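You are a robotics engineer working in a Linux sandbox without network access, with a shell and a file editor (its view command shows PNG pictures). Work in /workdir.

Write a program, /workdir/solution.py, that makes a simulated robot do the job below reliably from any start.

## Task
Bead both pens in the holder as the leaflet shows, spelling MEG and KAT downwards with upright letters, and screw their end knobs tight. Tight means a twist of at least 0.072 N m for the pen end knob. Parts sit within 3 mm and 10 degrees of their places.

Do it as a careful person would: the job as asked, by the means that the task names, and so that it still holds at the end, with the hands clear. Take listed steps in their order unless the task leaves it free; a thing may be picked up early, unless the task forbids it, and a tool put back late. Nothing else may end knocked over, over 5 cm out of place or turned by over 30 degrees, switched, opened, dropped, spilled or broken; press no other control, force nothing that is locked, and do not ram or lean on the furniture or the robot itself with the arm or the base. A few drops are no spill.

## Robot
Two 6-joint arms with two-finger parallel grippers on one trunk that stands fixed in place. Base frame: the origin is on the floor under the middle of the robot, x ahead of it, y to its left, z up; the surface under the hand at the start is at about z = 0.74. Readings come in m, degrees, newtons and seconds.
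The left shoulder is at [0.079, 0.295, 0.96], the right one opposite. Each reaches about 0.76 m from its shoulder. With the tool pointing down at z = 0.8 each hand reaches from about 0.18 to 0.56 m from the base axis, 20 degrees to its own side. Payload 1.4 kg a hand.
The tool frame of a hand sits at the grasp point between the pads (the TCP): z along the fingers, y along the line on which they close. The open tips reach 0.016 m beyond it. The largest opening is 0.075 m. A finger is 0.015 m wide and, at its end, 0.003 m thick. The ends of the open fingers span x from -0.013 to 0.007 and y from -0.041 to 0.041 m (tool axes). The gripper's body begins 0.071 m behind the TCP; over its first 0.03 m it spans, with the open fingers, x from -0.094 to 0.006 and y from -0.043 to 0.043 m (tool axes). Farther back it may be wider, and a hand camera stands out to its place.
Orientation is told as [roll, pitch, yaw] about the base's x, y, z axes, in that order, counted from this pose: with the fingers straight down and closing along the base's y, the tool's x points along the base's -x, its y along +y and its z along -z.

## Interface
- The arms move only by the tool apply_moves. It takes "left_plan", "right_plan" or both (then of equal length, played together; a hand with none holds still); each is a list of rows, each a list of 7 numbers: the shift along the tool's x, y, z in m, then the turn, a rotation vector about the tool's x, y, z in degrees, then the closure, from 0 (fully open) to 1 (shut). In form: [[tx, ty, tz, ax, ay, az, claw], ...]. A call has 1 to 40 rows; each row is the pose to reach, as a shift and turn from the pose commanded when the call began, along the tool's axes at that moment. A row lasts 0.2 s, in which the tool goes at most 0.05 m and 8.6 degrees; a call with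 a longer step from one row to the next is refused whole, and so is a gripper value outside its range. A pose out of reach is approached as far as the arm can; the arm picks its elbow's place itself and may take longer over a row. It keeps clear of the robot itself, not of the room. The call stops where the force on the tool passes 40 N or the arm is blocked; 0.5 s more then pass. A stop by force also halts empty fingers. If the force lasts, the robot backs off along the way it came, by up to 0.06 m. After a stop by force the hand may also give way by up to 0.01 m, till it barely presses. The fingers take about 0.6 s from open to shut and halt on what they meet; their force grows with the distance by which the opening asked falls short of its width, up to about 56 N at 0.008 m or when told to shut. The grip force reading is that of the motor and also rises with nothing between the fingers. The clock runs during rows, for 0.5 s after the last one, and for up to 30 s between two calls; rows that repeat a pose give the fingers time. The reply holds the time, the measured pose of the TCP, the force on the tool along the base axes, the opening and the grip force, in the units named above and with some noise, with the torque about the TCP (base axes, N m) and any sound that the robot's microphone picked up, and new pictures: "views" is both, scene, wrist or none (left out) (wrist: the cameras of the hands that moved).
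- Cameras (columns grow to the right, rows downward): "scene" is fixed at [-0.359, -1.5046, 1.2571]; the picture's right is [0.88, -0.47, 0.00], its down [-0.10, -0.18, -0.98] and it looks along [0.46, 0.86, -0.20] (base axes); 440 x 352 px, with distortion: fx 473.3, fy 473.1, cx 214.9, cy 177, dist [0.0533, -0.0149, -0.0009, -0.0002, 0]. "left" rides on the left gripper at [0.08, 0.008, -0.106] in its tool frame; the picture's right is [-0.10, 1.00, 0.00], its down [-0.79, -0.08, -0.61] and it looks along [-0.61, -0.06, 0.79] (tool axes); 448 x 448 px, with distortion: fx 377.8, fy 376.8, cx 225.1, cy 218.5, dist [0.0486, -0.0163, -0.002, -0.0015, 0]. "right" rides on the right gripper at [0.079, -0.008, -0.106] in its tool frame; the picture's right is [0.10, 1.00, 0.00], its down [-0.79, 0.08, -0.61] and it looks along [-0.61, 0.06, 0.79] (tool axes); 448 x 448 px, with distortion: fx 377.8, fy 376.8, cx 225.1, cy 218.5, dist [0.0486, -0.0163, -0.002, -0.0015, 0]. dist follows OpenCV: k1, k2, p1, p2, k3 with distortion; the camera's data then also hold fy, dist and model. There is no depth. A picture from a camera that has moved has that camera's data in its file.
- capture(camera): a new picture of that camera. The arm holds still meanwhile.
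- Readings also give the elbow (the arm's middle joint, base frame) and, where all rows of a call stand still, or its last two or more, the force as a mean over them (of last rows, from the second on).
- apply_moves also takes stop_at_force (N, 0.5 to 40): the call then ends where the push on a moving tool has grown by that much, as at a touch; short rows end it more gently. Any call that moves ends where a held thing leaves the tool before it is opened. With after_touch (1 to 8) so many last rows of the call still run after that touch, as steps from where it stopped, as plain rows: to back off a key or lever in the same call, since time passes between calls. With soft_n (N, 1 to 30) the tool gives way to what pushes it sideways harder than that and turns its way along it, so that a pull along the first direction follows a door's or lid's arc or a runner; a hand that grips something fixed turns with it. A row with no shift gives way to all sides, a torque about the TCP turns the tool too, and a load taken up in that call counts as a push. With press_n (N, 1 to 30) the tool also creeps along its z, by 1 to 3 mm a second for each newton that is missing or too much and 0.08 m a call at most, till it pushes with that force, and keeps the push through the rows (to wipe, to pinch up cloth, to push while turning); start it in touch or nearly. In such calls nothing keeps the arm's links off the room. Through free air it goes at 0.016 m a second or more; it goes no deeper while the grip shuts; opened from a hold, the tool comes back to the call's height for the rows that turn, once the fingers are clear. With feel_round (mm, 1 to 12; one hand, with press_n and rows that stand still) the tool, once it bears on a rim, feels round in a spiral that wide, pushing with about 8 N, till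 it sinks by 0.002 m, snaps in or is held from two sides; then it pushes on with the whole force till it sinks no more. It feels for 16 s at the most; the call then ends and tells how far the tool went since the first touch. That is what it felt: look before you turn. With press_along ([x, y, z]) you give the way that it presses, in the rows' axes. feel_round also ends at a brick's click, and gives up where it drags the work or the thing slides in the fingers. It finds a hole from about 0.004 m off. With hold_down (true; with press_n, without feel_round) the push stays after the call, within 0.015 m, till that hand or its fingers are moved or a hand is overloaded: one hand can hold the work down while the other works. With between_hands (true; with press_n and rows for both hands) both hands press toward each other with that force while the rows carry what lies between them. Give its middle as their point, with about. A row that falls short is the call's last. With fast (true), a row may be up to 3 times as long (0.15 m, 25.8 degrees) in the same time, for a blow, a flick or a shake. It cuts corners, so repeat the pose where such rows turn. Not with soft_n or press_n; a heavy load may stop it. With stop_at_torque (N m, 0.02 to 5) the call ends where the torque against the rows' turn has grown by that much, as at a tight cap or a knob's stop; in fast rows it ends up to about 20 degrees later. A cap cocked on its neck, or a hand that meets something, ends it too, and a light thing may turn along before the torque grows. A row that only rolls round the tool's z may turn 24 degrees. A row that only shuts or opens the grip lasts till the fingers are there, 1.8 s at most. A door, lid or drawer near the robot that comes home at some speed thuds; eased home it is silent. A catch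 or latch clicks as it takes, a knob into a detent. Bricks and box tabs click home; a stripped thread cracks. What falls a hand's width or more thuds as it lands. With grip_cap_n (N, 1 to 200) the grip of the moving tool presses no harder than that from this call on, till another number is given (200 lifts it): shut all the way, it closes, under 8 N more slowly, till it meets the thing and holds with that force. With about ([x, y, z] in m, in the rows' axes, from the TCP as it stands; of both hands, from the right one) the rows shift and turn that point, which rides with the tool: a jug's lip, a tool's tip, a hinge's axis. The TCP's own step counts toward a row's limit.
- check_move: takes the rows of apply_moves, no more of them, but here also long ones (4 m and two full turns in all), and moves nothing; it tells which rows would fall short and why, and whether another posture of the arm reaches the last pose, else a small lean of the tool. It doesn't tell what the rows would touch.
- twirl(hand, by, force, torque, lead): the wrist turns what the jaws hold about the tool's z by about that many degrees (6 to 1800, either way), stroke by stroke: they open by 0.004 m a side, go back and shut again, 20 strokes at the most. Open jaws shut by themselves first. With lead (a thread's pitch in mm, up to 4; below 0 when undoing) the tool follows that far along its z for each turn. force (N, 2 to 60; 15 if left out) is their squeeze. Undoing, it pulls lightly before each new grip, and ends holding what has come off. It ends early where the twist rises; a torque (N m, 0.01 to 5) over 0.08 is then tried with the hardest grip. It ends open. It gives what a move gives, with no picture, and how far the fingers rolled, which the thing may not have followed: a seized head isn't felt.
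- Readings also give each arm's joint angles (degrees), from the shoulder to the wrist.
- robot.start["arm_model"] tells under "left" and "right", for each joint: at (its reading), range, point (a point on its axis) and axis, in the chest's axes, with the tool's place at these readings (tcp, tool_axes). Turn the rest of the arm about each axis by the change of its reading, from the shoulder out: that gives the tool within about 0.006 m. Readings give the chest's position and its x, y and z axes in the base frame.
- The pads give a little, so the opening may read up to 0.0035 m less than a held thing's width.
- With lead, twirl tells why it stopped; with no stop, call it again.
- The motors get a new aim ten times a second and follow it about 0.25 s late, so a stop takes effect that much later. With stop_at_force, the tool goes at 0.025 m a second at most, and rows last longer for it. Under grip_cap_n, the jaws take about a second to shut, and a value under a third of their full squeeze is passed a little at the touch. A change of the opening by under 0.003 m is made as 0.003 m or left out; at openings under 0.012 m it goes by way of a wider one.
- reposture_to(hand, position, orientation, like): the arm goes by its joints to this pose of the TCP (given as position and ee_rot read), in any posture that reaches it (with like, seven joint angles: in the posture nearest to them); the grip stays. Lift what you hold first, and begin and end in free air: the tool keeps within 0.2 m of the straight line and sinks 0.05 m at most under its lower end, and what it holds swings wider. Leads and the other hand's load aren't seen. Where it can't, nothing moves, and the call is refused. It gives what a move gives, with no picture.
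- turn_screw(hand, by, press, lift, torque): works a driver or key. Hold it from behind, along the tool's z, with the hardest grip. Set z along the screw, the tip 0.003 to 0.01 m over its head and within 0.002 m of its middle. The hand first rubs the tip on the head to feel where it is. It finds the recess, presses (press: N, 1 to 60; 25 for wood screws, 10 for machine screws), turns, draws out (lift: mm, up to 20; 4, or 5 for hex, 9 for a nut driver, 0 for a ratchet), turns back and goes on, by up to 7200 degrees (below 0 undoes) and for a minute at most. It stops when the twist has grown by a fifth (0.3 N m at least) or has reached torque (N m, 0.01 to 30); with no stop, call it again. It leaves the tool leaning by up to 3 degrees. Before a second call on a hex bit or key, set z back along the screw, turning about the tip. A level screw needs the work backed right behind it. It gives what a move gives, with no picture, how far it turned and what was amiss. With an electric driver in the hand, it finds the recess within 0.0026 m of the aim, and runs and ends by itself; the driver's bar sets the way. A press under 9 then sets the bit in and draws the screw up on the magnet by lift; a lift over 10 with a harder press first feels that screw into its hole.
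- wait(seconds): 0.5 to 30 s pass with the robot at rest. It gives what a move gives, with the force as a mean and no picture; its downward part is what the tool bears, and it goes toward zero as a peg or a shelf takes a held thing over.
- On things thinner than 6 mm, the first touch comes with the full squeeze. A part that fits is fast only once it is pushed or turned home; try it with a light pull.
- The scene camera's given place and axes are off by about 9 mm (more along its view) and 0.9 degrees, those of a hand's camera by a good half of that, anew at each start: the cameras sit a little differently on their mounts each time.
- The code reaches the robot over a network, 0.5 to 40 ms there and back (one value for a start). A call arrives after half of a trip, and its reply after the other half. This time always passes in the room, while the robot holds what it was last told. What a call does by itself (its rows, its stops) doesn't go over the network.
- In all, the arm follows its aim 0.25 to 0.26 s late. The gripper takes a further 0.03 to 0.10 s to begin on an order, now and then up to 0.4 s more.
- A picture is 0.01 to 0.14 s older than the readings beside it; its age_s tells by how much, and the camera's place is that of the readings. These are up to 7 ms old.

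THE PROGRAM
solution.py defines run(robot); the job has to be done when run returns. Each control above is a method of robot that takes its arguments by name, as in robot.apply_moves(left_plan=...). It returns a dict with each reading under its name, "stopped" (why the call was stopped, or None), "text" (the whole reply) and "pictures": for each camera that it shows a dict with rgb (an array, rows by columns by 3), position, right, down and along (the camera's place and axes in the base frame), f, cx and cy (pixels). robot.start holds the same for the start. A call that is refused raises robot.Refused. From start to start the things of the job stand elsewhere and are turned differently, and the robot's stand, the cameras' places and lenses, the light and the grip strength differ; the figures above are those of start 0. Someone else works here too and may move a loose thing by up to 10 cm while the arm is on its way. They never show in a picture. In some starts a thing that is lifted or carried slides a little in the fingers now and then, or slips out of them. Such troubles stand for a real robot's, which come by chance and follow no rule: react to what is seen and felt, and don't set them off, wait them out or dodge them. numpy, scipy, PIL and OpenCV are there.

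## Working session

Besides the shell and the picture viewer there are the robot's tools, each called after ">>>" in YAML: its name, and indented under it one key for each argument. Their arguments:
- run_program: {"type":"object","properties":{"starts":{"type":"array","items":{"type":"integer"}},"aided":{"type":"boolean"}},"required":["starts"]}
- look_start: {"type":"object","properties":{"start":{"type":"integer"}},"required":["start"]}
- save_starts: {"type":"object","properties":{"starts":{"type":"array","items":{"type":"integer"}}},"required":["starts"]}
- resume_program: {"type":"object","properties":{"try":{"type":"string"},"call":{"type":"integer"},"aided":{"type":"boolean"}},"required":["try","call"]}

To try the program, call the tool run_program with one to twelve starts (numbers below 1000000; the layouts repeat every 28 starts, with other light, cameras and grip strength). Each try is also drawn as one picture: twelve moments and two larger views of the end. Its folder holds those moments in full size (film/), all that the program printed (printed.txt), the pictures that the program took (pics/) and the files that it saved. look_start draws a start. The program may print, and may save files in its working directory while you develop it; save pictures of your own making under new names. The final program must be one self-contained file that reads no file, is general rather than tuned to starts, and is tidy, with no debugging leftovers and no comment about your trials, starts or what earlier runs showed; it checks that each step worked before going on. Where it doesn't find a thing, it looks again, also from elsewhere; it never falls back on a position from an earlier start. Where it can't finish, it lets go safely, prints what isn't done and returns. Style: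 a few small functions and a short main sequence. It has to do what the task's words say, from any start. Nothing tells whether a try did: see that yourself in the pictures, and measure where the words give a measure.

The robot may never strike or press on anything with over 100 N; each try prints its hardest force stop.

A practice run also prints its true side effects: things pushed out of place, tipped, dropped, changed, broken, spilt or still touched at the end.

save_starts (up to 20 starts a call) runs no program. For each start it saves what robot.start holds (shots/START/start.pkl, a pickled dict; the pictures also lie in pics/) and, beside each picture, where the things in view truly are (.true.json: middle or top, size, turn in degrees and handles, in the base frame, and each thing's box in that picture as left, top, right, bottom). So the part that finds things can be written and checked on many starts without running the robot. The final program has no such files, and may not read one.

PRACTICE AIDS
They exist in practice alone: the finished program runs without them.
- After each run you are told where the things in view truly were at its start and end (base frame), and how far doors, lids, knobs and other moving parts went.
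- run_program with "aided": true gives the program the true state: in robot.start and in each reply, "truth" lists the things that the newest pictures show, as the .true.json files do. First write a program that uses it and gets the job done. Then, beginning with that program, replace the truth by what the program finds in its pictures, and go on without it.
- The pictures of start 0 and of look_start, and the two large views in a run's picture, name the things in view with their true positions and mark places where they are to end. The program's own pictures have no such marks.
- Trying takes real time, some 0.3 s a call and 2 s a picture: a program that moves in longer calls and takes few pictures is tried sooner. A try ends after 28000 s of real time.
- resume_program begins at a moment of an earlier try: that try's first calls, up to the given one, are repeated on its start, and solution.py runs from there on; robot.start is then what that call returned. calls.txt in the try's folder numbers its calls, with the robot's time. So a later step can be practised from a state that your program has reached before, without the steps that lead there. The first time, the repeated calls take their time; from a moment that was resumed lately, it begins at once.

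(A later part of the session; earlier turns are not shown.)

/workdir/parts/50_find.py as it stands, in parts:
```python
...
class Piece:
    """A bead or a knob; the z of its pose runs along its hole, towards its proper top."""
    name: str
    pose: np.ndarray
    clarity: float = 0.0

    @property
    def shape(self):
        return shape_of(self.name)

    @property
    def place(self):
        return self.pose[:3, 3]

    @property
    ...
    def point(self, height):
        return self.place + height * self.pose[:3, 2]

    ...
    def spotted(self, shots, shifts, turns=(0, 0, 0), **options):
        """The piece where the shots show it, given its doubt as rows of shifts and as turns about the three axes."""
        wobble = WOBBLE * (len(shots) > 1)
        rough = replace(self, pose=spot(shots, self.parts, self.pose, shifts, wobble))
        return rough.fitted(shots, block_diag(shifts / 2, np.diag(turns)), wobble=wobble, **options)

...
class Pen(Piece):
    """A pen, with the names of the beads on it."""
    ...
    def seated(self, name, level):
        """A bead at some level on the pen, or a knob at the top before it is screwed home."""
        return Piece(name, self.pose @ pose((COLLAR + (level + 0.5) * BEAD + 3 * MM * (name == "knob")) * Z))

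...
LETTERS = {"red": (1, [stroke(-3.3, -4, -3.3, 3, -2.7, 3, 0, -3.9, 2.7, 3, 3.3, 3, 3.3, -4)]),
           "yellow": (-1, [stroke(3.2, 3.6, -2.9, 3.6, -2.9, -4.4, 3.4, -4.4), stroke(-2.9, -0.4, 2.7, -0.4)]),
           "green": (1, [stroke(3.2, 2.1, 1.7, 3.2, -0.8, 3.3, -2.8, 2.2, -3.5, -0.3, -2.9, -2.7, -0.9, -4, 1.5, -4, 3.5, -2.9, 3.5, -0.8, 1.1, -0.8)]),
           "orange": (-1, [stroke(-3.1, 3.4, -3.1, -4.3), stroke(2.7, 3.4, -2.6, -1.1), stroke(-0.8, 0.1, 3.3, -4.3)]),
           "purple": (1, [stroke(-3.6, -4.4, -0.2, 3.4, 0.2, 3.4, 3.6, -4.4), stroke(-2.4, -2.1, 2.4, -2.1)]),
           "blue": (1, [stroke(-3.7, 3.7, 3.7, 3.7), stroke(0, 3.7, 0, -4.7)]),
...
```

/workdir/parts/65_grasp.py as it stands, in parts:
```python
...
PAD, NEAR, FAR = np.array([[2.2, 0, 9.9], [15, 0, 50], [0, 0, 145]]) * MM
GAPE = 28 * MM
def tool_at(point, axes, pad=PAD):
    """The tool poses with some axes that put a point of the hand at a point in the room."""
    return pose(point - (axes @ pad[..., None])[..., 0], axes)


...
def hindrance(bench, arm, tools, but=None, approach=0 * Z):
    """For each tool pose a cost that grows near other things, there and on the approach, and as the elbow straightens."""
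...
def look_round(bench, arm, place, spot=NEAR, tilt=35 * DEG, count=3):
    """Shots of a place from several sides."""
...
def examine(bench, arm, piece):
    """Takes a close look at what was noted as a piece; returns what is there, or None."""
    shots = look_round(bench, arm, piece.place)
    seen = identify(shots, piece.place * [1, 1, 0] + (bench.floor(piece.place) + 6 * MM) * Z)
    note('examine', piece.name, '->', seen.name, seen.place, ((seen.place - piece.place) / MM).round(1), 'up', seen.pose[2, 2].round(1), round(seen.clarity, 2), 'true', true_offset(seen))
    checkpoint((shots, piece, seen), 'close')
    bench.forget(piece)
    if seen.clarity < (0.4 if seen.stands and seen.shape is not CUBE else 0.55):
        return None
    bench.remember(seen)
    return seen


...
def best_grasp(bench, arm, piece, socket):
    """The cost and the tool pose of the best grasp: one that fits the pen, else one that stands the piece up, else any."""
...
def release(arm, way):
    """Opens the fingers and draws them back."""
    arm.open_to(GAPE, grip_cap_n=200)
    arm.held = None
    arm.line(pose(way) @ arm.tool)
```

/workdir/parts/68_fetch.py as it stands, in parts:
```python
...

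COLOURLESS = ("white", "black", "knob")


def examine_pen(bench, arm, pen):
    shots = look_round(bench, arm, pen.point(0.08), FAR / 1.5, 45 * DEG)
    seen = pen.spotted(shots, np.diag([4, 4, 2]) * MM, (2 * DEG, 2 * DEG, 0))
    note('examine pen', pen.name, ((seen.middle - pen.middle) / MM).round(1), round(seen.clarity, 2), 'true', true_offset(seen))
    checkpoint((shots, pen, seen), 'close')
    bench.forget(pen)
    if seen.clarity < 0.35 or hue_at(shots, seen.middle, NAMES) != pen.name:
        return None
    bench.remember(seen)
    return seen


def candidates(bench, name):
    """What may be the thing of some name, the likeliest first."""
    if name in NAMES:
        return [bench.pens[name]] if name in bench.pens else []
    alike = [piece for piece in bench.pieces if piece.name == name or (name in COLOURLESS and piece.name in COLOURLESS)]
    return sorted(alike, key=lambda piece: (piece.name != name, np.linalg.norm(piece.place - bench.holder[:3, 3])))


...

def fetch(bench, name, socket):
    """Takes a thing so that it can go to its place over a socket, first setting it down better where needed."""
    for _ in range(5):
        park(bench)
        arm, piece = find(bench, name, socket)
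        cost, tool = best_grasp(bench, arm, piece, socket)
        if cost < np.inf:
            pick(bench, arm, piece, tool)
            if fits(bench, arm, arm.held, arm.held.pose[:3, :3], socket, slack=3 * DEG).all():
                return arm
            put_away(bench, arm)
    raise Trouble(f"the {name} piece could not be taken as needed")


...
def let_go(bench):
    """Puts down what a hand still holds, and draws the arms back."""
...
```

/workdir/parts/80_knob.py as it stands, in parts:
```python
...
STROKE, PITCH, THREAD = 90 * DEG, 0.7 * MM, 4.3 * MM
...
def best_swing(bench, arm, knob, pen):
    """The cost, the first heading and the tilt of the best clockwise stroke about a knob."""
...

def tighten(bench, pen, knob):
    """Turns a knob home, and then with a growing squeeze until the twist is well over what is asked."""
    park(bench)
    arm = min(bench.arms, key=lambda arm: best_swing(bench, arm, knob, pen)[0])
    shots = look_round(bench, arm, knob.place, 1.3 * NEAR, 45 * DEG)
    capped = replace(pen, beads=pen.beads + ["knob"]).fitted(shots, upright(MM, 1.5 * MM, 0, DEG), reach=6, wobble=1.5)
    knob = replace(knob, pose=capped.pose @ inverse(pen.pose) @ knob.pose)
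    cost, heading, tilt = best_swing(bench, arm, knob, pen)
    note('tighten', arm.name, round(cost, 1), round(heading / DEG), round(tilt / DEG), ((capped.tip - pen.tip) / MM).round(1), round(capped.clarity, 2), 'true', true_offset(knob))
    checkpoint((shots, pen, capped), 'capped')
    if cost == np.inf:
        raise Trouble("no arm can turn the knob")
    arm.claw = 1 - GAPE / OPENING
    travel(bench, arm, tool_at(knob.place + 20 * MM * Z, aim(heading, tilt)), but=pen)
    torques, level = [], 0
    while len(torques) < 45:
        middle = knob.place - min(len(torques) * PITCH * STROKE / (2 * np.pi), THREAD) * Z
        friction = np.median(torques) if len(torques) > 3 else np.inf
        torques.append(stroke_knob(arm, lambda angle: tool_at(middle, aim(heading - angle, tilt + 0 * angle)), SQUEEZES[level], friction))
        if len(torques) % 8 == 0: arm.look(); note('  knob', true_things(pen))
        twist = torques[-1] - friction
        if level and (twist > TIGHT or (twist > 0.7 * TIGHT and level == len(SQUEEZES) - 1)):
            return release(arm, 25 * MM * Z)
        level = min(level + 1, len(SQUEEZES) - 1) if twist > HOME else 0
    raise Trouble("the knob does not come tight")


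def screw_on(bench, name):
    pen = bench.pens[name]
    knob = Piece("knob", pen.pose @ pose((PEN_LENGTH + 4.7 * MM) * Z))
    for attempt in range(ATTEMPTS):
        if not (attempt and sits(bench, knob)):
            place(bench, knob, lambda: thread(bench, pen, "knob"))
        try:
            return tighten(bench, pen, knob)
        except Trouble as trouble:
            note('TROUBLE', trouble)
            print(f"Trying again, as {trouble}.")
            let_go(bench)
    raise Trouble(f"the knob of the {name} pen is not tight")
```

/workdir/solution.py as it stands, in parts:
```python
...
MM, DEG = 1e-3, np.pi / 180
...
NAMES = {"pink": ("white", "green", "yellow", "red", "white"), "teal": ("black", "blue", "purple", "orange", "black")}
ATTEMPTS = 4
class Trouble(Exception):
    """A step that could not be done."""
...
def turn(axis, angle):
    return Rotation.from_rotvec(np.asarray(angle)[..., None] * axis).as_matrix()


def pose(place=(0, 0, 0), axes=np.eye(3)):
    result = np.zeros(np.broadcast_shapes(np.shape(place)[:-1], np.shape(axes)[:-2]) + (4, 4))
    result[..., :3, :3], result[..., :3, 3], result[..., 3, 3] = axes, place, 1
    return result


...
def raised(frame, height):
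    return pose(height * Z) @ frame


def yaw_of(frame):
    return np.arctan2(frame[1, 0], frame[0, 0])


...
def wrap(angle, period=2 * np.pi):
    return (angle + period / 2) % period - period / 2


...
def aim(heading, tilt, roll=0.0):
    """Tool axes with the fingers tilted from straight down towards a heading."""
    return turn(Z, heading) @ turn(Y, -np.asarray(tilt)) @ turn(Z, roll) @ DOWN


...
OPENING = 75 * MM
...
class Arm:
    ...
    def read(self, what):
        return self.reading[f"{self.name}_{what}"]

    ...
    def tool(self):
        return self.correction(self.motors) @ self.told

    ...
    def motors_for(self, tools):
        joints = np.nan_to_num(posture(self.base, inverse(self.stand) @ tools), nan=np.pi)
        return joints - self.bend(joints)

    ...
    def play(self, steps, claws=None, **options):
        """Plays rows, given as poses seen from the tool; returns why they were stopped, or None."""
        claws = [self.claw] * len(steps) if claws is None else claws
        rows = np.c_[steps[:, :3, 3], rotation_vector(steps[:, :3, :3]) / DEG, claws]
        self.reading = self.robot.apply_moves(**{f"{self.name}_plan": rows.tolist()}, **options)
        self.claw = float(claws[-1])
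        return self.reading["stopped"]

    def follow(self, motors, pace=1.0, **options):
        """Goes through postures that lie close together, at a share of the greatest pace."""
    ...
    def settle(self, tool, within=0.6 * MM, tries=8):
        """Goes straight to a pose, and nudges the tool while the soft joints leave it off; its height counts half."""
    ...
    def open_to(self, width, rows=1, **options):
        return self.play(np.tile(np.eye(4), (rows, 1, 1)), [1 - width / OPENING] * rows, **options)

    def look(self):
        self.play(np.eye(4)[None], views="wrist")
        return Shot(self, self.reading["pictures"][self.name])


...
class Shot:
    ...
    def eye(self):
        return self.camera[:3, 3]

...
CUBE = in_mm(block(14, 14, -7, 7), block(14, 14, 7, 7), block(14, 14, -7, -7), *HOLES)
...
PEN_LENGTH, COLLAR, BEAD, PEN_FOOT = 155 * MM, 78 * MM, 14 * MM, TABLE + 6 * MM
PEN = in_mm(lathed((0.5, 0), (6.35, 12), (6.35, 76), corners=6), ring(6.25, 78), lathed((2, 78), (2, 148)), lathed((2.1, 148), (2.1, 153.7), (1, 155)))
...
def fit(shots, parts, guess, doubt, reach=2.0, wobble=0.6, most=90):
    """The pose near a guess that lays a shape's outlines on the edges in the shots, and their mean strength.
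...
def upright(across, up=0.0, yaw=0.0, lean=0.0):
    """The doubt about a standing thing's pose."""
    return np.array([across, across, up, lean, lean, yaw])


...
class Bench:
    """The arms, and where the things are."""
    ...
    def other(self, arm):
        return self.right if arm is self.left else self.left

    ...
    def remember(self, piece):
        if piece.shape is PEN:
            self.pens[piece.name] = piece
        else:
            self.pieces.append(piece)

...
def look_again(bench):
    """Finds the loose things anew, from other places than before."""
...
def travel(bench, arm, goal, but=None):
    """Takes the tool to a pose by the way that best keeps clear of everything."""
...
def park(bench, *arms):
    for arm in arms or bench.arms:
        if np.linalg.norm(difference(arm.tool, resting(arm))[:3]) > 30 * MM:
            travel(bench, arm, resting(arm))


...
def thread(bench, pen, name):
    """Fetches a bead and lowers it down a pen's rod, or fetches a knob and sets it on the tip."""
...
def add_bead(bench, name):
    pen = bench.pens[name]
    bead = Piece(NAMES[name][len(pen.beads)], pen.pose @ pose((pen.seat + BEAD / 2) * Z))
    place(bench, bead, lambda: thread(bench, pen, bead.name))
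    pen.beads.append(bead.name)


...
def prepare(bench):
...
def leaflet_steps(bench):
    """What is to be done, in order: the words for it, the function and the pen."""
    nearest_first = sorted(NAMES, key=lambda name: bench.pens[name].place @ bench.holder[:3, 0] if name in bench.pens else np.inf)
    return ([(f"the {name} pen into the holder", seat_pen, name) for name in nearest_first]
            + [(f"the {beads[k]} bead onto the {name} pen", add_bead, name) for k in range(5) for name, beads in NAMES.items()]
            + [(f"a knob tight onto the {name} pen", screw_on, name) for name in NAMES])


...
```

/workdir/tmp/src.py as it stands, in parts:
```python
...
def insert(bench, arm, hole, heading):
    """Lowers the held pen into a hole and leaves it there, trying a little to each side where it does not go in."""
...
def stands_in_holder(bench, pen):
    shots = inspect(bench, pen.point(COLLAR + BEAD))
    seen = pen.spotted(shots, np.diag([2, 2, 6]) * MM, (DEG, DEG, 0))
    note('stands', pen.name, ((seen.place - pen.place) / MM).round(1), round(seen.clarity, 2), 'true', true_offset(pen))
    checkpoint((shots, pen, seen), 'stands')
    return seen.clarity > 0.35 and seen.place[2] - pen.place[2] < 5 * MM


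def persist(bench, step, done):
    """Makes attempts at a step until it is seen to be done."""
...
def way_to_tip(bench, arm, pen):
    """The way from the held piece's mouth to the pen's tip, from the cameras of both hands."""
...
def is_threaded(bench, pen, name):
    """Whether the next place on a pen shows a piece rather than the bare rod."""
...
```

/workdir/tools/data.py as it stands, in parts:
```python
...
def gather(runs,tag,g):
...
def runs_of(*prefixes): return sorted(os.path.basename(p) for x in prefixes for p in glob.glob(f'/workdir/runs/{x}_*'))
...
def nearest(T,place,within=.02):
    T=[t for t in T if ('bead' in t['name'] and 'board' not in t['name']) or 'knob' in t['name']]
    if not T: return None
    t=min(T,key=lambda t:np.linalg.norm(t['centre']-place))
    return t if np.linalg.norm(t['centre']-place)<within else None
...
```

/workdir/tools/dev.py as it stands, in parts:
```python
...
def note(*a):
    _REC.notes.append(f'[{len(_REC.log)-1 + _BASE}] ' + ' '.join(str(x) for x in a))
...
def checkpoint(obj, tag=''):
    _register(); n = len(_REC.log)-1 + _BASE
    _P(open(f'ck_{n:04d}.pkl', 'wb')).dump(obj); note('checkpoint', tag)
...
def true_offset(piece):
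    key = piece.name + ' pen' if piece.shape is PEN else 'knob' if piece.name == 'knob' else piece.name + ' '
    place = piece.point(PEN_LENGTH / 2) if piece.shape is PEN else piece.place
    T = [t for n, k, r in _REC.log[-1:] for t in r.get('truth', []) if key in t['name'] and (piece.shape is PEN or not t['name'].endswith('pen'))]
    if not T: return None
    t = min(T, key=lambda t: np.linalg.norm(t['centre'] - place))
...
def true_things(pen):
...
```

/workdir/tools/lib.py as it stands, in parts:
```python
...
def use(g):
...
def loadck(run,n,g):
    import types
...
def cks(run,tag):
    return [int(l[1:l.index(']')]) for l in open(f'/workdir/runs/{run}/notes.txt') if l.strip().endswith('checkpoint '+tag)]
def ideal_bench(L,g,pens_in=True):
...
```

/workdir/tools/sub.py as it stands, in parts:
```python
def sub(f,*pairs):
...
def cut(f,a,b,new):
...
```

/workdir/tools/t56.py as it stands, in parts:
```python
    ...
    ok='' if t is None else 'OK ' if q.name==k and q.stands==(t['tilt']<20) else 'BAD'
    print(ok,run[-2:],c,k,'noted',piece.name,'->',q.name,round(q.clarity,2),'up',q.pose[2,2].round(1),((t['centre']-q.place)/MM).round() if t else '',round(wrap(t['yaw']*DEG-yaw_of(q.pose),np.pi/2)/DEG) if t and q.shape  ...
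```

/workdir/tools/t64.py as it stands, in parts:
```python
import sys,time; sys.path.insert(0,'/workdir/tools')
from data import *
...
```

```bash
cd /workdir; cat > tools/ed.py <<'EOF'
from sub import *
cut('68_fetch.py','COLOURLESS = ','def examine_pen','''WORK_AREA = 0.45


''')
cut('68_fetch.py','def candidates(','def fetch(','''def candidates(bench, name, within):
    """What may be the thing of some name: first what was taken for it, then what has not been seen well."""
    if name in NAMES:
        return [bench.pens[name]] if name in bench.pens else []
    away = {piece: np.linalg.norm(piece.place - bench.holder[:3, 3]) for piece in bench.pieces}
    possible = [piece for piece in away if away[piece] < within and (piece.name == name or 0.33 < piece.clarity < 0.72 and not piece.sure)]
    return sorted(possible, key=lambda piece: (away[piece] > WORK_AREA, piece.name != name, away[piece]))


def find(bench, name, socket):
    """The arm that takes a thing best, and the thing as that arm has seen it from close by."""
    for again in (False, True):
        if again:
            look_again(bench)
        for piece in candidates(bench, name, np.inf if again else WORK_AREA):
            costs = [best_grasp(bench, arm, piece, socket)[0] for arm in bench.arms]
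            if min(costs) < np.inf:
                arm = bench.arms[np.argmin(costs)]
                park(bench, bench.other(arm))
                seen = (examine_pen if piece.shape is PEN else examine)(bench, arm, piece)
                if seen and seen.name == name:
                    return arm, seen
    raise Trouble(f"no {name} piece was found within reach")


''')
sub('50_find.py',"    clarity: float = 0.0\n","    clarity: float = 0.0\n    sure: bool = False\n")
sub('65_grasp.py',"        return None\n    bench.remember(seen)\n","        return None\n    seen.sure = True\n    bench.remember(seen)\n")
cut('80_knob.py','def tighten(','def screw_on','''def measure(bench, arm, pen):
    """Shots of a pen's beads from three sides, and the pen as they show it."""
    shots = look_round(bench, arm, pen.point(pen.seat - 2 * BEAD), 1.5 * NEAR, 45 * DEG)
    seen = pen.spotted(shots, np.diag([2, 2, 1.5]) * MM, (DEG, DEG, 0))
    note('measure', arm.name, ((seen.tip - pen.tip) / MM).round(1), round(seen.clarity, 2), 'true', true_offset(seen))
    checkpoint((shots, pen, seen), 'measure')
    if seen.clarity < 0.3:
        raise Trouble(f"the {pen.name} pen is not seen in the holder")
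    return shots, seen


def tighten(bench, pen):
    pass


''')
cut('80_knob.py','def screw_on',None,'''def screw_on(bench, name):
    pass


# ---------------------------------------------------------------- squaring the letters

# The fingertips take one cube of a stack with this point and tilt, clear of the wider round beads.
TIP_PAD, TIP_TILT = np.array([-2.5, 0, 11.5]) * MM, 75 * DEG


def cubes_on(bench, arm, pen):
    """Where the cubes on a pen are, and by how much each is turned from the holder."""
    shots, seen = measure(bench, arm, pen)
    cubes = []
    for guess in (seen.seated(name, level).pose for level, name in enumerate(pen.beads) if name in LETTERS):
        fits = [fit(shots, CUBE[:1], guess @ pose(axes=turn(Z, yaw * DEG)), upright(0.5 * MM, 0.3 * MM, 12 * DEG)) for yaw in (0, 30, 60)]
        frame = max(fits, key=lambda result: result[1])[0]
        cubes.append((frame[:3, 3], wrap(yaw_of(frame) - bench.heading, np.pi / 2)))
        note('  cube', [(round(wrap(yaw_of(f) - bench.heading, np.pi / 2) / DEG), round(c, 2)) for f, c in fits])
    note('cubes', [round(a / DEG) for _, a in cubes], true_things(pen))
    return cubes


def turn_cube(bench, arm, pen, place, start, end):
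    """Takes a cube on a pen as it stands, and turns it to another heading."""
    def tool_for(heading):
        return tool_at(place, aim(heading, TIP_TILT + 0 * heading), TIP_PAD)

    arm.claw = 1 - GAPE / OPENING
    travel(bench, arm, tool_for(start) @ pose(-30 * MM * Z))
    arm.settle(tool_for(start))
    arm.open_to(0, grip_cap_n=20)
    note('  turn cube', arm.read('grip_width'))
    arm.follow(arm.motors_for(tool_for(np.linspace(start, end, 50))), 0.5)
    arm.settle(tool_for(end), within=MM)
    release(arm, -30 * MM * arm.tool[:3, 2])


def square_cubes(bench, name):
    pen = bench.pens[name]
    for _ in range(2 * ATTEMPTS):
        let_go(bench)
        tools = [tool_at(pen.point(COLLAR + 1.5 * BEAD), aim(bench.heading + np.array([-20, 0, 20]) * DEG, np.full(3, TIP_TILT)))]
        arm = min(bench.arms, key=lambda arm: np.minimum(hindrance(bench, arm, tools[0], pen), 50).sum())
        place, angle = max(cubes_on(bench, arm, pen), key=lambda cube: abs(cube[1]))
        if abs(angle) < 6 * DEG:
            return
        turn_cube(bench, arm, pen, place, bench.heading + angle, bench.heading)
    raise Trouble(f"the letters on the {name} pen do not stand square")


''')
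EOF
cd tools && python3 ed.py && cd .. && cat > tmp/e2.py <<'EOF'

def _try(f, *a):
    try: return f(*a)
    except Trouble as t:
        note('EXP TROUBLE', t, _tb.format_exc()[-400:]); let_go(a[0])
def _moments(arm, n=4):
    m = []
    for _ in range(n):
        arm.play(np.eye(4)[None]); m.append(arm.read('moment')[2])
    return m
def knob_test(bench, pen):
    persist(bench, lambda: thread(bench, pen, 'knob'), lambda: is_threaded(bench, pen, 'knob'))
    knob = pen.seated('knob', 5); park(bench)
    arm = min(bench.arms, key=lambda arm: best_swing(bench, arm, knob, pen)[0])
    shots, seen = measure(bench, arm, pen)
    middle = seen.point(PEN_LENGTH + 1.5 * MM)
    cost, heading, tilt = best_swing(bench, arm, knob, pen)
    note('tighten', arm.name, round(cost, 1), round(heading / DEG), round(tilt / DEG))
    tool_for = lambda a: tool_at(middle, aim(heading - a, tilt + 0 * a))
    now = lambda: wrap(heading - np.arctan2(*arm.tool[1::-1, 2]))
    swing = lambda a, b, *p, **o: arm.follow(arm.motors_for(tool_for(np.linspace(a, b, 100))), *p, **o)
    arm.claw = 1 - GAPE / OPENING
    travel(bench, arm, raised(tool_for(0), 20 * MM), but=pen)
    done = 0
    for k in range(36):
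        arm.settle(tool_for(0), within=MM)
        arm.open_to(0, grip_cap_n=20 if k < 19 else 200)
        w = arm.read('grip_width')
        if k < 19:
            st = swing(0, STROKE); note('quick', k, w, st, arm.read('moment')[2])
        else:
            st = swing(0, STROKE, 0.4, stop_at_torque=(0.05, 0.08)[int(bench.holder[1, 3] * 1e5) % 2])
            m0 = arm.read('moment')[2]; a = now(); ms = _moments(arm); arm.look()
            note('hard', k, w, int(bench.holder[1, 3] * 1e5) % 2, round(a / DEG), m0, ms, arm.read('force'), true_things(pen), (st or '')[:90])
            if st:
                top = 0
                for j in range(14):
                    a = now(); swing(a, a + 2.5 * DEG); m0 = arm.read('moment')[2]; ms = _moments(arm); arm.look()
                    note('  step', round(now() / DEG, 1), m0, round(np.mean(ms), 3), arm.read('force'), [t[2] for t in true_things(pen)]); top = max(top, np.mean(ms))
                    if j == 6 and top < .11: break
                done += top > .15
                a = now(); swing(a, a - 12 * DEG); arm.look(); note('  back', round(now() / DEG, 1), _moments(arm), [t[2] for t in true_things(pen)])
        arm.open_to(GAPE)
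        swing(now(), 0)
        if k >= 18 : arm.look(); note('  open', true_things(pen))
        if done == 2: break
    release(arm, 25 * MM * Z)
def experiment(robot):
    bench = Bench(robot)
    prepare(bench)
    for _, step, name in leaflet_steps(bench)[:2]:
        note('STEP', name); step(bench, name)
    checkpoint((bench, 12), 'step')
    park(bench); cost = {}
    for piece in list(bench.pieces):
        if piece.clarity < .33: continue
        costs = [best_grasp(bench, arm, piece, bench.sockets['teal'])[0] for arm in bench.arms]
        if piece.name in sum(NAMES.values(), ()) and piece.clarity > .6: cost[piece.name] = max(cost.get(piece.name, 0), min(costs))
        if min(costs) < np.inf and (piece.clarity < .72 or piece.name in ('knob', 'white', 'pink', 'teal')):
            arm = bench.arms[np.argmin(costs)]; park(bench, bench.other(arm)); _try(examine, bench, arm, piece)
    special = max(cost, key=cost.get); note('SPECIAL', special, {k: round(v, 1) for k, v in cost.items()})
    if special in ('white', 'black'):
        own = [p for p in bench.pieces if p.name == special]
        easy = min(own, key=lambda p: min(best_grasp(bench, arm, p, bench.sockets['teal'])[0] for arm in bench.arms))
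        if len(own) > 1: easy.name = 'teal'
    NAMES['teal'] = (special, 'black') if special in LETTERS else (special, 'red', 'black')
    def beads(bench):
        for _ in NAMES['teal']:
            note('STEP bead'); add_bead(bench, 'teal')
        pen = bench.pens['teal']; park(bench); arm = bench.left
        place, angle = cubes_on(bench, arm, pen)[0]
        turn_cube(bench, arm, pen, place, bench.heading + angle, bench.heading - 17 * DEG)
        square_cubes(bench, 'teal')
    _try(beads, bench)
    note('STEP knob'); checkpoint((bench, 2), 'step')
    pen = bench.pens['pink']
    Pen.seated = (lambda f: lambda s, n, l: f(s, n, 5 if n == 'knob' else l))(Pen.seated)
    globals()['is_threaded'] = lambda *a: True
    _try(knob_test, bench, pen)
    park(bench)
EOF
sed -i "s/    _register(); n = len(_REC.log)-1 + _BASE$/    _register(); n = len(_REC.log)-1 + _BASE - (tag == 'survey')/" tools/dev.py; tools/build.sh tmp/e2.py; python3 -m pyflakes solution.py 2>/dev/null | head; grep -n "COLOURLESS\|BOARD_TOP\|colour_at\|strength" parts/*.py
```

```text
parts/40_calibrate.py:70:    note('finger strength', round(clarity, 2))
```

```bash
cd /workdir; cat > tools/t65.py <<'EOF'
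import sys,time; sys.path.insert(0,'/workdir/tools')
from data import *
use(globals())
def note(*a): print('   ',*a)
def fix(*ps):
    for p in ps: p.clarity=0;p.sure=False
mode=sys.argv[1];runs=runs_of(*sys.argv[2:])
if mode=='sighted':
    def note(*a): pass
    for run,c,(shots,held,pen),T in gather(runs,'sighted',globals()):
        fix(held,pen);own,side=shots;arm=own.arm;fix(arm.held)
        class B: 
            def other(s,a): return side.arm
        arm.look=lambda:own;side.arm.look=lambda:side
        N=[];note=lambda *a:N.append(a)
        old=[l for l in open(f'runs/{run}/notes.txt') if l.startswith(f'[{c}]  way')][0]
        w=way_to_tip(B(),arm,pen)
        o=np.array(old.split('[')[2].split(']')[0].split(),float)
        cl=[N[0][-4]]+[x for a in N[1:3] for x in (a[4],a[7])]
        if np.abs(w/MM-o).max()>.7 or min(cl)<.35: print(run[-2:],c,held.name,(w/MM).round(1),o,old[old.index('true'):][12:34],np.array(cl),N[-1][3])
if mode=='sits':
    for run,c,(shots,goal,seen),T in gather(runs,'sits',globals()):
        fix(goal);inspect=lambda *a:shots
        st=[x for x in cks(run,'step') if x<c][-1];b,_=loadck(run,st,globals())
        t=nearest(T,goal.place,.02) if not isinstance(goal,Pen) else None
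        print(run[-2:],c,goal.name,(t['name'][:6],t['centre'][2],round(goal.place[2],3)) if t else None,end='')
        if isinstance(goal,Pen): r=stands_in_holder(b,goal)
        else:
            pen=min(b.pens.values(),key=lambda p:np.linalg.norm(p.place[:2]-goal.place[:2]));fix(pen);r=is_threaded(b,pen,goal.name)
if mode=='capped':
    for run,c,(shots,pen,seen),T in gather(runs,'capped',globals()):
        fix(pen);look_round=lambda *a:shots
        st=[x for x in cks(run,'step') if x<c][-1];b,_=loadck(run,st,globals())
        cubes_on(b,b.left,pen);print([(t['name'][:5],t['yaw']) for t in T if np.hypot(*(t['centre']-pen.place)[:2])<.02])
EOF
python3 tools/t65.py sighted 024 > tmp/o1 2>&1 & python3 tools/t65.py sits 024 2>&1 | sed 's/ true None//; s/  */ /g' | cut -c1-130;python3 tools/t65.py capped 024 2>&1 | sed 's/np.float64//g' | cut -c1-200; wait; cat tmp/o1 | sed 's/  */ /g'
```

```text
28 732 white ('red le', 0.873, np.float64(0.887)) sits white [ 3.7 -0.2 -1.5] 0.6 piece 0.03 bare 0.54
28 855 white ('red le', 0.873, np.float64(0.887)) sits white [ 3.8 -0.2 -1.4] 0.6 piece 0.02 bare 0.52
28 979 white ('red le', 0.873, np.float64(0.887)) sits white [ 2.9 -0.7 -1.2] 0.59 piece -0.01 bare 0.55
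28 1095 white ('red le', 0.873, np.float64(0.887)) sits white [ 3.6 -0.5 -1.2] 0.6 piece 0.04 bare 0.5
33 165 pink None stands pink [-1.1 -1.5 -8.3] 0.12
33 252 pink None stands pink [-0.9 0.1 -3. ] 0.59
35 238 blue ('blue l', 0.845, np.float64(0.845)) sits blue [-1.9 -0.6 -0.4] 0.38 piece 0.13 bare 0.42
35 304 blue ('blue l', 0.831, np.float64(0.845)) sits blue [-1.5 0.7 -0.6] 0.4 piece 0.11 bare 0.39
35 369 blue ('blue l', 0.831, np.float64(0.845)) sits blue [-1.4 0.4 -0.7] 0.41 piece 0.12 bare 0.43
35 434 blue ('blue l', 0.831, np.float64(0.845)) sits blue [-1.3 0.8 -0.5] 0.41 piece 0.15 bare 0.42
36 482 purple ('blue l', 0.845, np.float64(0.859)) sits purple [ 0. 0.6 -1.7] 0.55 piece 0.13 bare 0.41
36 826 knob ('pen en', 0.909, np.float64(0.906)) sits knob [ 0.3 -0.9 -0.7] 0.37 piece 0.17 bare 0.43
36 869 knob ('white ', 0.906, np.float64(0.906)) sits knob [0.9 0.8 1.1] 0.43 piece 0.1 bare 0.36
36 911 knob ('pen en', 0.906, np.float64(0.906)) sits knob [2.1 1.8 0.5] 0.44 piece 0.54 bare 0.2
36 1413 knob ('pen en', 0.901, np.float64(0.906)) sits knob [-0.9 -2.4 1.2] 0.24 piece 0.72 bare 0.28
36 1429 knob ('pen en', 0.901, np.float64(0.906)) sits knob [ 1.2 -0.9 0.3] 0.2 piece 0.79 bare 0.32
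36 1448 knob ('pen en', 0.901, np.float64(0.906)) sits knob [-3.3 -2. -0.1] 0.24 piece 0.76 bare 0.33
40 121 teal None stands teal [0.7 0.5 3.4] 0.14
41 68 teal None stands teal [ 0. -1.2 2.5] 0.08
41 73 teal None stands teal [-0.6 1.4 1.9] 0.12
41 78 teal None stands teal [0.3 0. 3.3] 0.11
41 83 teal None stands teal [-0.7 0.8 2. ] 0.13
    measure left [ 2.3  1.1 -1. ] 0.39 true None
      cube [(0, (0.0)), (30, (0.0)), (-30, (0.0))]
      cube [(3, (0.09)), (23, (0.03)), (-20, (0.01))]
      cube [(2, (0.47)), (17, (0.37)), (-31, (0.22))]
    cubes [0, 3, 2] None
[('pink ', -90.0), ('white', 90.0), ('green', 90.0), ('yello', -92.0), ('red l', -90.0), ('white', -23.0), ('pen e', 136.0)]
    measure left [ 0.8 -2.  -1.1] 0.27 true None
Traceback (most recent call last):
  File "/workdir/tools/t65.py", line 34, in <module>
    cubes_on(b,b.left,pen);print([(t['name'][:5],t['yaw']) for t in T if np.hypot(*(t['centre']-pen.place)[:2])<.02])
    ~~~~~~~~^^^^^^^^^^^^^^
  File "/workdir/tmp/src.py", line 1597, in cubes_on
    shots, seen = measure(bench, arm, pen)
                  ~~~~~~~^^^^^^^^^^^^^^^^^
  File "/workdir/tmp/src.py", line 1577, in measure
    raise Trouble(f"the {pen.name} pen is not seen in the holder")
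Trouble: the pink pen is not seen in the holder
28 267 white [ 0.4 0.1 -4.6] [ 0.4 0.1 -4.6] [-2., 1., -3.]), 'yaw [0.52 0.52 0.52 0.45 0.31] [0.4]
28 270 white [-0. -0.3 13.2] [-0.7 -0.7 16.1] [-2., 1., 15.]), 'yaw [0.39 0.33 0.39 0.28 0.45] [1.6]
28 300 black [-0.3 0.3 11. ] [-1.2 -1.3 17.4] [-2., -1., 14.]), 'yaw [0.61 0.33 0.61 0.3 0.65] [2.2]
28 362 green [-1.5 -0.4 12.5] [-1.6 -0.4 12.7] [-2., 0., 12.]), 'yaw [0.79 0.34 0.79 0.37 0.64] [0.2]
28 436 blue [ 0.8 0.4 14.8] [ 0.7 0.4 14.8] [-1., 0., 14.]), 'yaw [0.64 0.34 0.64 0.33 0.57] [1.2]
29 129 white [ -4. -0.9 -14.3] [ -4.2 -1.3 -16.7] [ -2., 0., -16.]), ' [0.38 0.31 0.38 0.61 0.45] [4.]
29 140 white [-1.6 1.2 -6.4] [-1.7 1.2 -6.4] [ 1., 2., -6.]), 'yaw [0.48 0.61 0.48 0.56 0.33] [0.2]
29 154 white [ -3.1 -1.2 -14.9] [ -3.1 -1.3 -16.3] [ -1., -1., -15.]), ' [0.44 0.43 0.44 0.57 0.47] [2.2]
29 184 white [ -3. -0.8 -10.8] [ -2.9 -1.1 -12.7] [ -1., 0., -12.]), ' [0.42 0.39 0.42 0.62 0.42] [2.5]
29 195 white [-1. 0.4 -5. ] [-0.8 0.3 -6.6] [ 1., 1., -6.]), 'yaw [0.36 0.53 0.36 0.62 0.38] [2.1]
29 199 white [ 0.7 -0.1 -7.3] [ 0.4 -0.8 -4.5] [ 3., 0., -4.]), 'yaw [0.45 0.59 0.45 0.6 0.56] [3.9]
29 208 white [ -4.4 -0.9 -14. ] [ -4.8 -1.4 -16.6] [ -2., -1., -16.]), ' [0.39 0.35 0.39 0.61 0.45] [4.]
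29 272 black [ 0.5 -0.5 -4.7] [ 0.8 -0.4 -3.3] [ 1., -1., -3.]), 'yaw [0.57 0.43 0.57 0.59 0.66] [0.2]
29 276 black [-0.4 -0.9 -5.4] [-0.1 -0.6 -3.5] [ 0., -2., -4.]), 'yaw [0.57 0.43 0.57 0.58 0.64] [0.]
29 279 black [-0.7 -0.4 7.6] [-0.5 -0.6 12.5] [ 0., -1., 13.]), 'yaw [0.59 0.27 0.59 0.63 0.66] [2.7]
33 347 black [-0.4 -0.9 10.1] [-0.2 0.2 13.4] [ 0., 1., 15.]), 'yaw [0.52 0.42 0.52 0.43 0.65] [5.1]
34 150 white [-0.4 0.4 8.8] [-0.4 -0.2 11.7] [-1., -1., 12.]), 'yaw [0.62 0.41 0.62 0.49 0.61] [4.2]
35 132 white [-1.4 -0.4 -2.3] [-1.5 -0.4 -2.3] [-3., 0., -2.]), 'yaw [0.61 0.53 0.61 0.29 0.66] [0.]
35 143 white [ 0.8 -0.7 12.2] [-2. -0.2 14. ] [ 0., 0., 14.]), 'yaw [0.49 0.47 0.49 0.13 0.67] [1.9]
35 198 green [ 0.6 -0.2 -3.3] [ 0.5 -0.3 -3.2] [-2., 0., -3.]), 'yaw [0.8 0.54 0.8 0.33 0.58] [0.4]
35 201 green [-2.2 0. 12.3] [-2.4 -0. 12.6] [-3., 1., 12.]), 'yaw [0.73 0.41 0.73 0.23 0.58] [0.4]
35 224 blue [ 3.8 -0.2 -15.6] [ 4.1 -0.2 -14.9] [ 3., 0., -15.]), ' [0.82 0.36 0.82 0.33 0.61] [0.1]
35 230 blue [ 0.3 0.6 -4.6] [ 0.4 0.6 -4.4] [-1., 0., -3.]), 'yaw [0.81 0.33 0.81 0.27 0.59] [0.3]
35 233 blue [-0.4 -0.2 9.6] [-3.8 0.7 13.6] [-1., 0., 13.]), 'yaw [0.72 0.29 0.72 0.36 0.6 ] [5.]
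36 145 white [ -0.2 1.6 -15.3] [ -0.1 1.6 -16.2] [ -1., 2., -15.]), ' [0.56 0.57 0.56 0.59 0.3 ] [0.1]
36 357 purple [ 1.6 -0.6 -4.8] [ 1.3 -0.6 -4.8] [ 5., 0., -6.]), 'yaw [0.77 0.53 0.77 0.48 0.33] [1.2]
36 385 purple [ 1.2 -1.3 -6.6] [ 1.1 -1.3 -6.7] [ 5., -1., -7.]), 'yaw [0.8 0.58 0.8 0.44 0.32] [1.2]
36 389 purple [ 5. -0.1 -4.1] [ 0.2 -0. -3.1] [ 4., 0., -4.]), 'yaw [0.78 0.52 0.78 0.44 0.61] [0.]
36 395 purple [ 4.3 1.3 -9.9] [ 4.4 1.4 -10.1] [ 8., 1., -11.]), ' [0.8 0.6 0.8 0.46 0.34] [1.]
36 401 purple [ 1.4 -2.1 -3.4] [ 1.3 -2. -3.3] [ 5., -2., -4.]), 'yaw [0.78 0.52 0.78 0.44 0.32] [1.3]
36 420 purple [ 0.4 0.8 -2.6] [ 0.4 0.9 -2.6] [ 4., 1., -3.]), 'yaw [0.78 0.5 0.78 0.47 0.31] [1.2]
36 439 purple [ 0.4 -0.5 -8.8] [ 0.6 -0.5 -9.3] [ 8., 0., -9.]), 'yaw [0.77 0.61 0.77 0.52 0.32] [1.2]
36 450 purple [ 0.1 1.3 -3.3] [ 0.2 1.4 -3.9] [ 7., 2., -4.]), 'yaw [0.81 0.53 0.81 0.55 0.34] [0.8]
36 814 knob [ -0.5 -8.2 -12.9] [ -0.5 -8.1 -13.6] [ -3., -3., -12.]), ' [0.48 0.43 0.48 0.36 0.24] [1.3]
36 819 knob [ 0.1 0.1 -2.8] [ 0.2 0.2 -3.1] [-2., 5., -2.]), 'yaw [0.38 0.44 0.38 0.31 0.18] [1.3]
36 822 knob [0.2 0.4 0.6] [ 0. 0.9 -1.2] [-3., 5., 0.]), 'yaw [0.29 0.46 0.29 0.31 0.01] [0.]
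36 846 knob [ 4. -1.6 -14.9] [ -4.6 -1.2 -14.5] [-88., 25., 163.]), ' [0.34 0.32 0.34 0.4 0.2 ] [0.1]
36 857 knob [ 1.1 -0.3 -4. ] [ 1.2 -0. -4.4] [-88., 25., 163.]), ' [0.42 0.27 0.42 0.39 0.41] [0.4]
36 862 knob [-0.7 -0.3 -4.5] [-0.6 -0.3 -4.7] [-88., 25., 163.]), ' [0.42 0.34 0.42 0.39 0.4 ] [0.]
36 865 knob [ 1.1 -1.2 3. ] [ 1.8 -0.2 1. ] [-86., 25., 163.]), ' [0.37 0.18 0.37 0.36 0.27] [2.8]
36 904 knob [-4. 0.3 -3.1] [-0.1 0. -4.2] [-3., 1., -4.]), 'yaw [0.49 0.55 0.49 0.5 0.48] [0.9]
36 907 knob [-0.4 -0.4 2.4] [-0.3 -0.2 4. ] [-2., 0., 3.]), 'yaw [0.44 0.51 0.44 0.48 0.12] [0.2]
40 367 black [-0.5 -0.8 -4.6] [-0.2 -1.3 -3. ] [ 1., -1., -4.]), 'yaw [0.53 0.56 0.53 0.71 0.59] [0.5]
40 373 black [-0.1 0.3 -4.8] [ 0.1 -0.1 -3.3] [ 2., 0., -4.]), 'yaw [0.54 0.59 0.54 0.7 0.59] [0.3]
```

```bash
cd /workdir; ls; wc -l parts/*.py
```

```text
__pycache__
parts
pics
runs
shots
solution.py
start0
tmp
tools
   28 parts/00_head.py
  101 parts/10_geom.py
   33 parts/20_kin.py
  103 parts/25_arm.py
  111 parts/30_shot.py
   45 parts/32_shapes.py
   75 parts/35_fit.py
  105 parts/40_calibrate.py
  258 parts/50_find.py
  112 parts/55_bench.py
   68 parts/58_survey.py
   64 parts/60_travel.py
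  195 parts/65_grasp.py
   76 parts/68_fetch.py
   69 parts/70_pens.py
   82 parts/75_thread.py
  110 parts/80_knob.py
   42 parts/90_main.py
 1677 total
```

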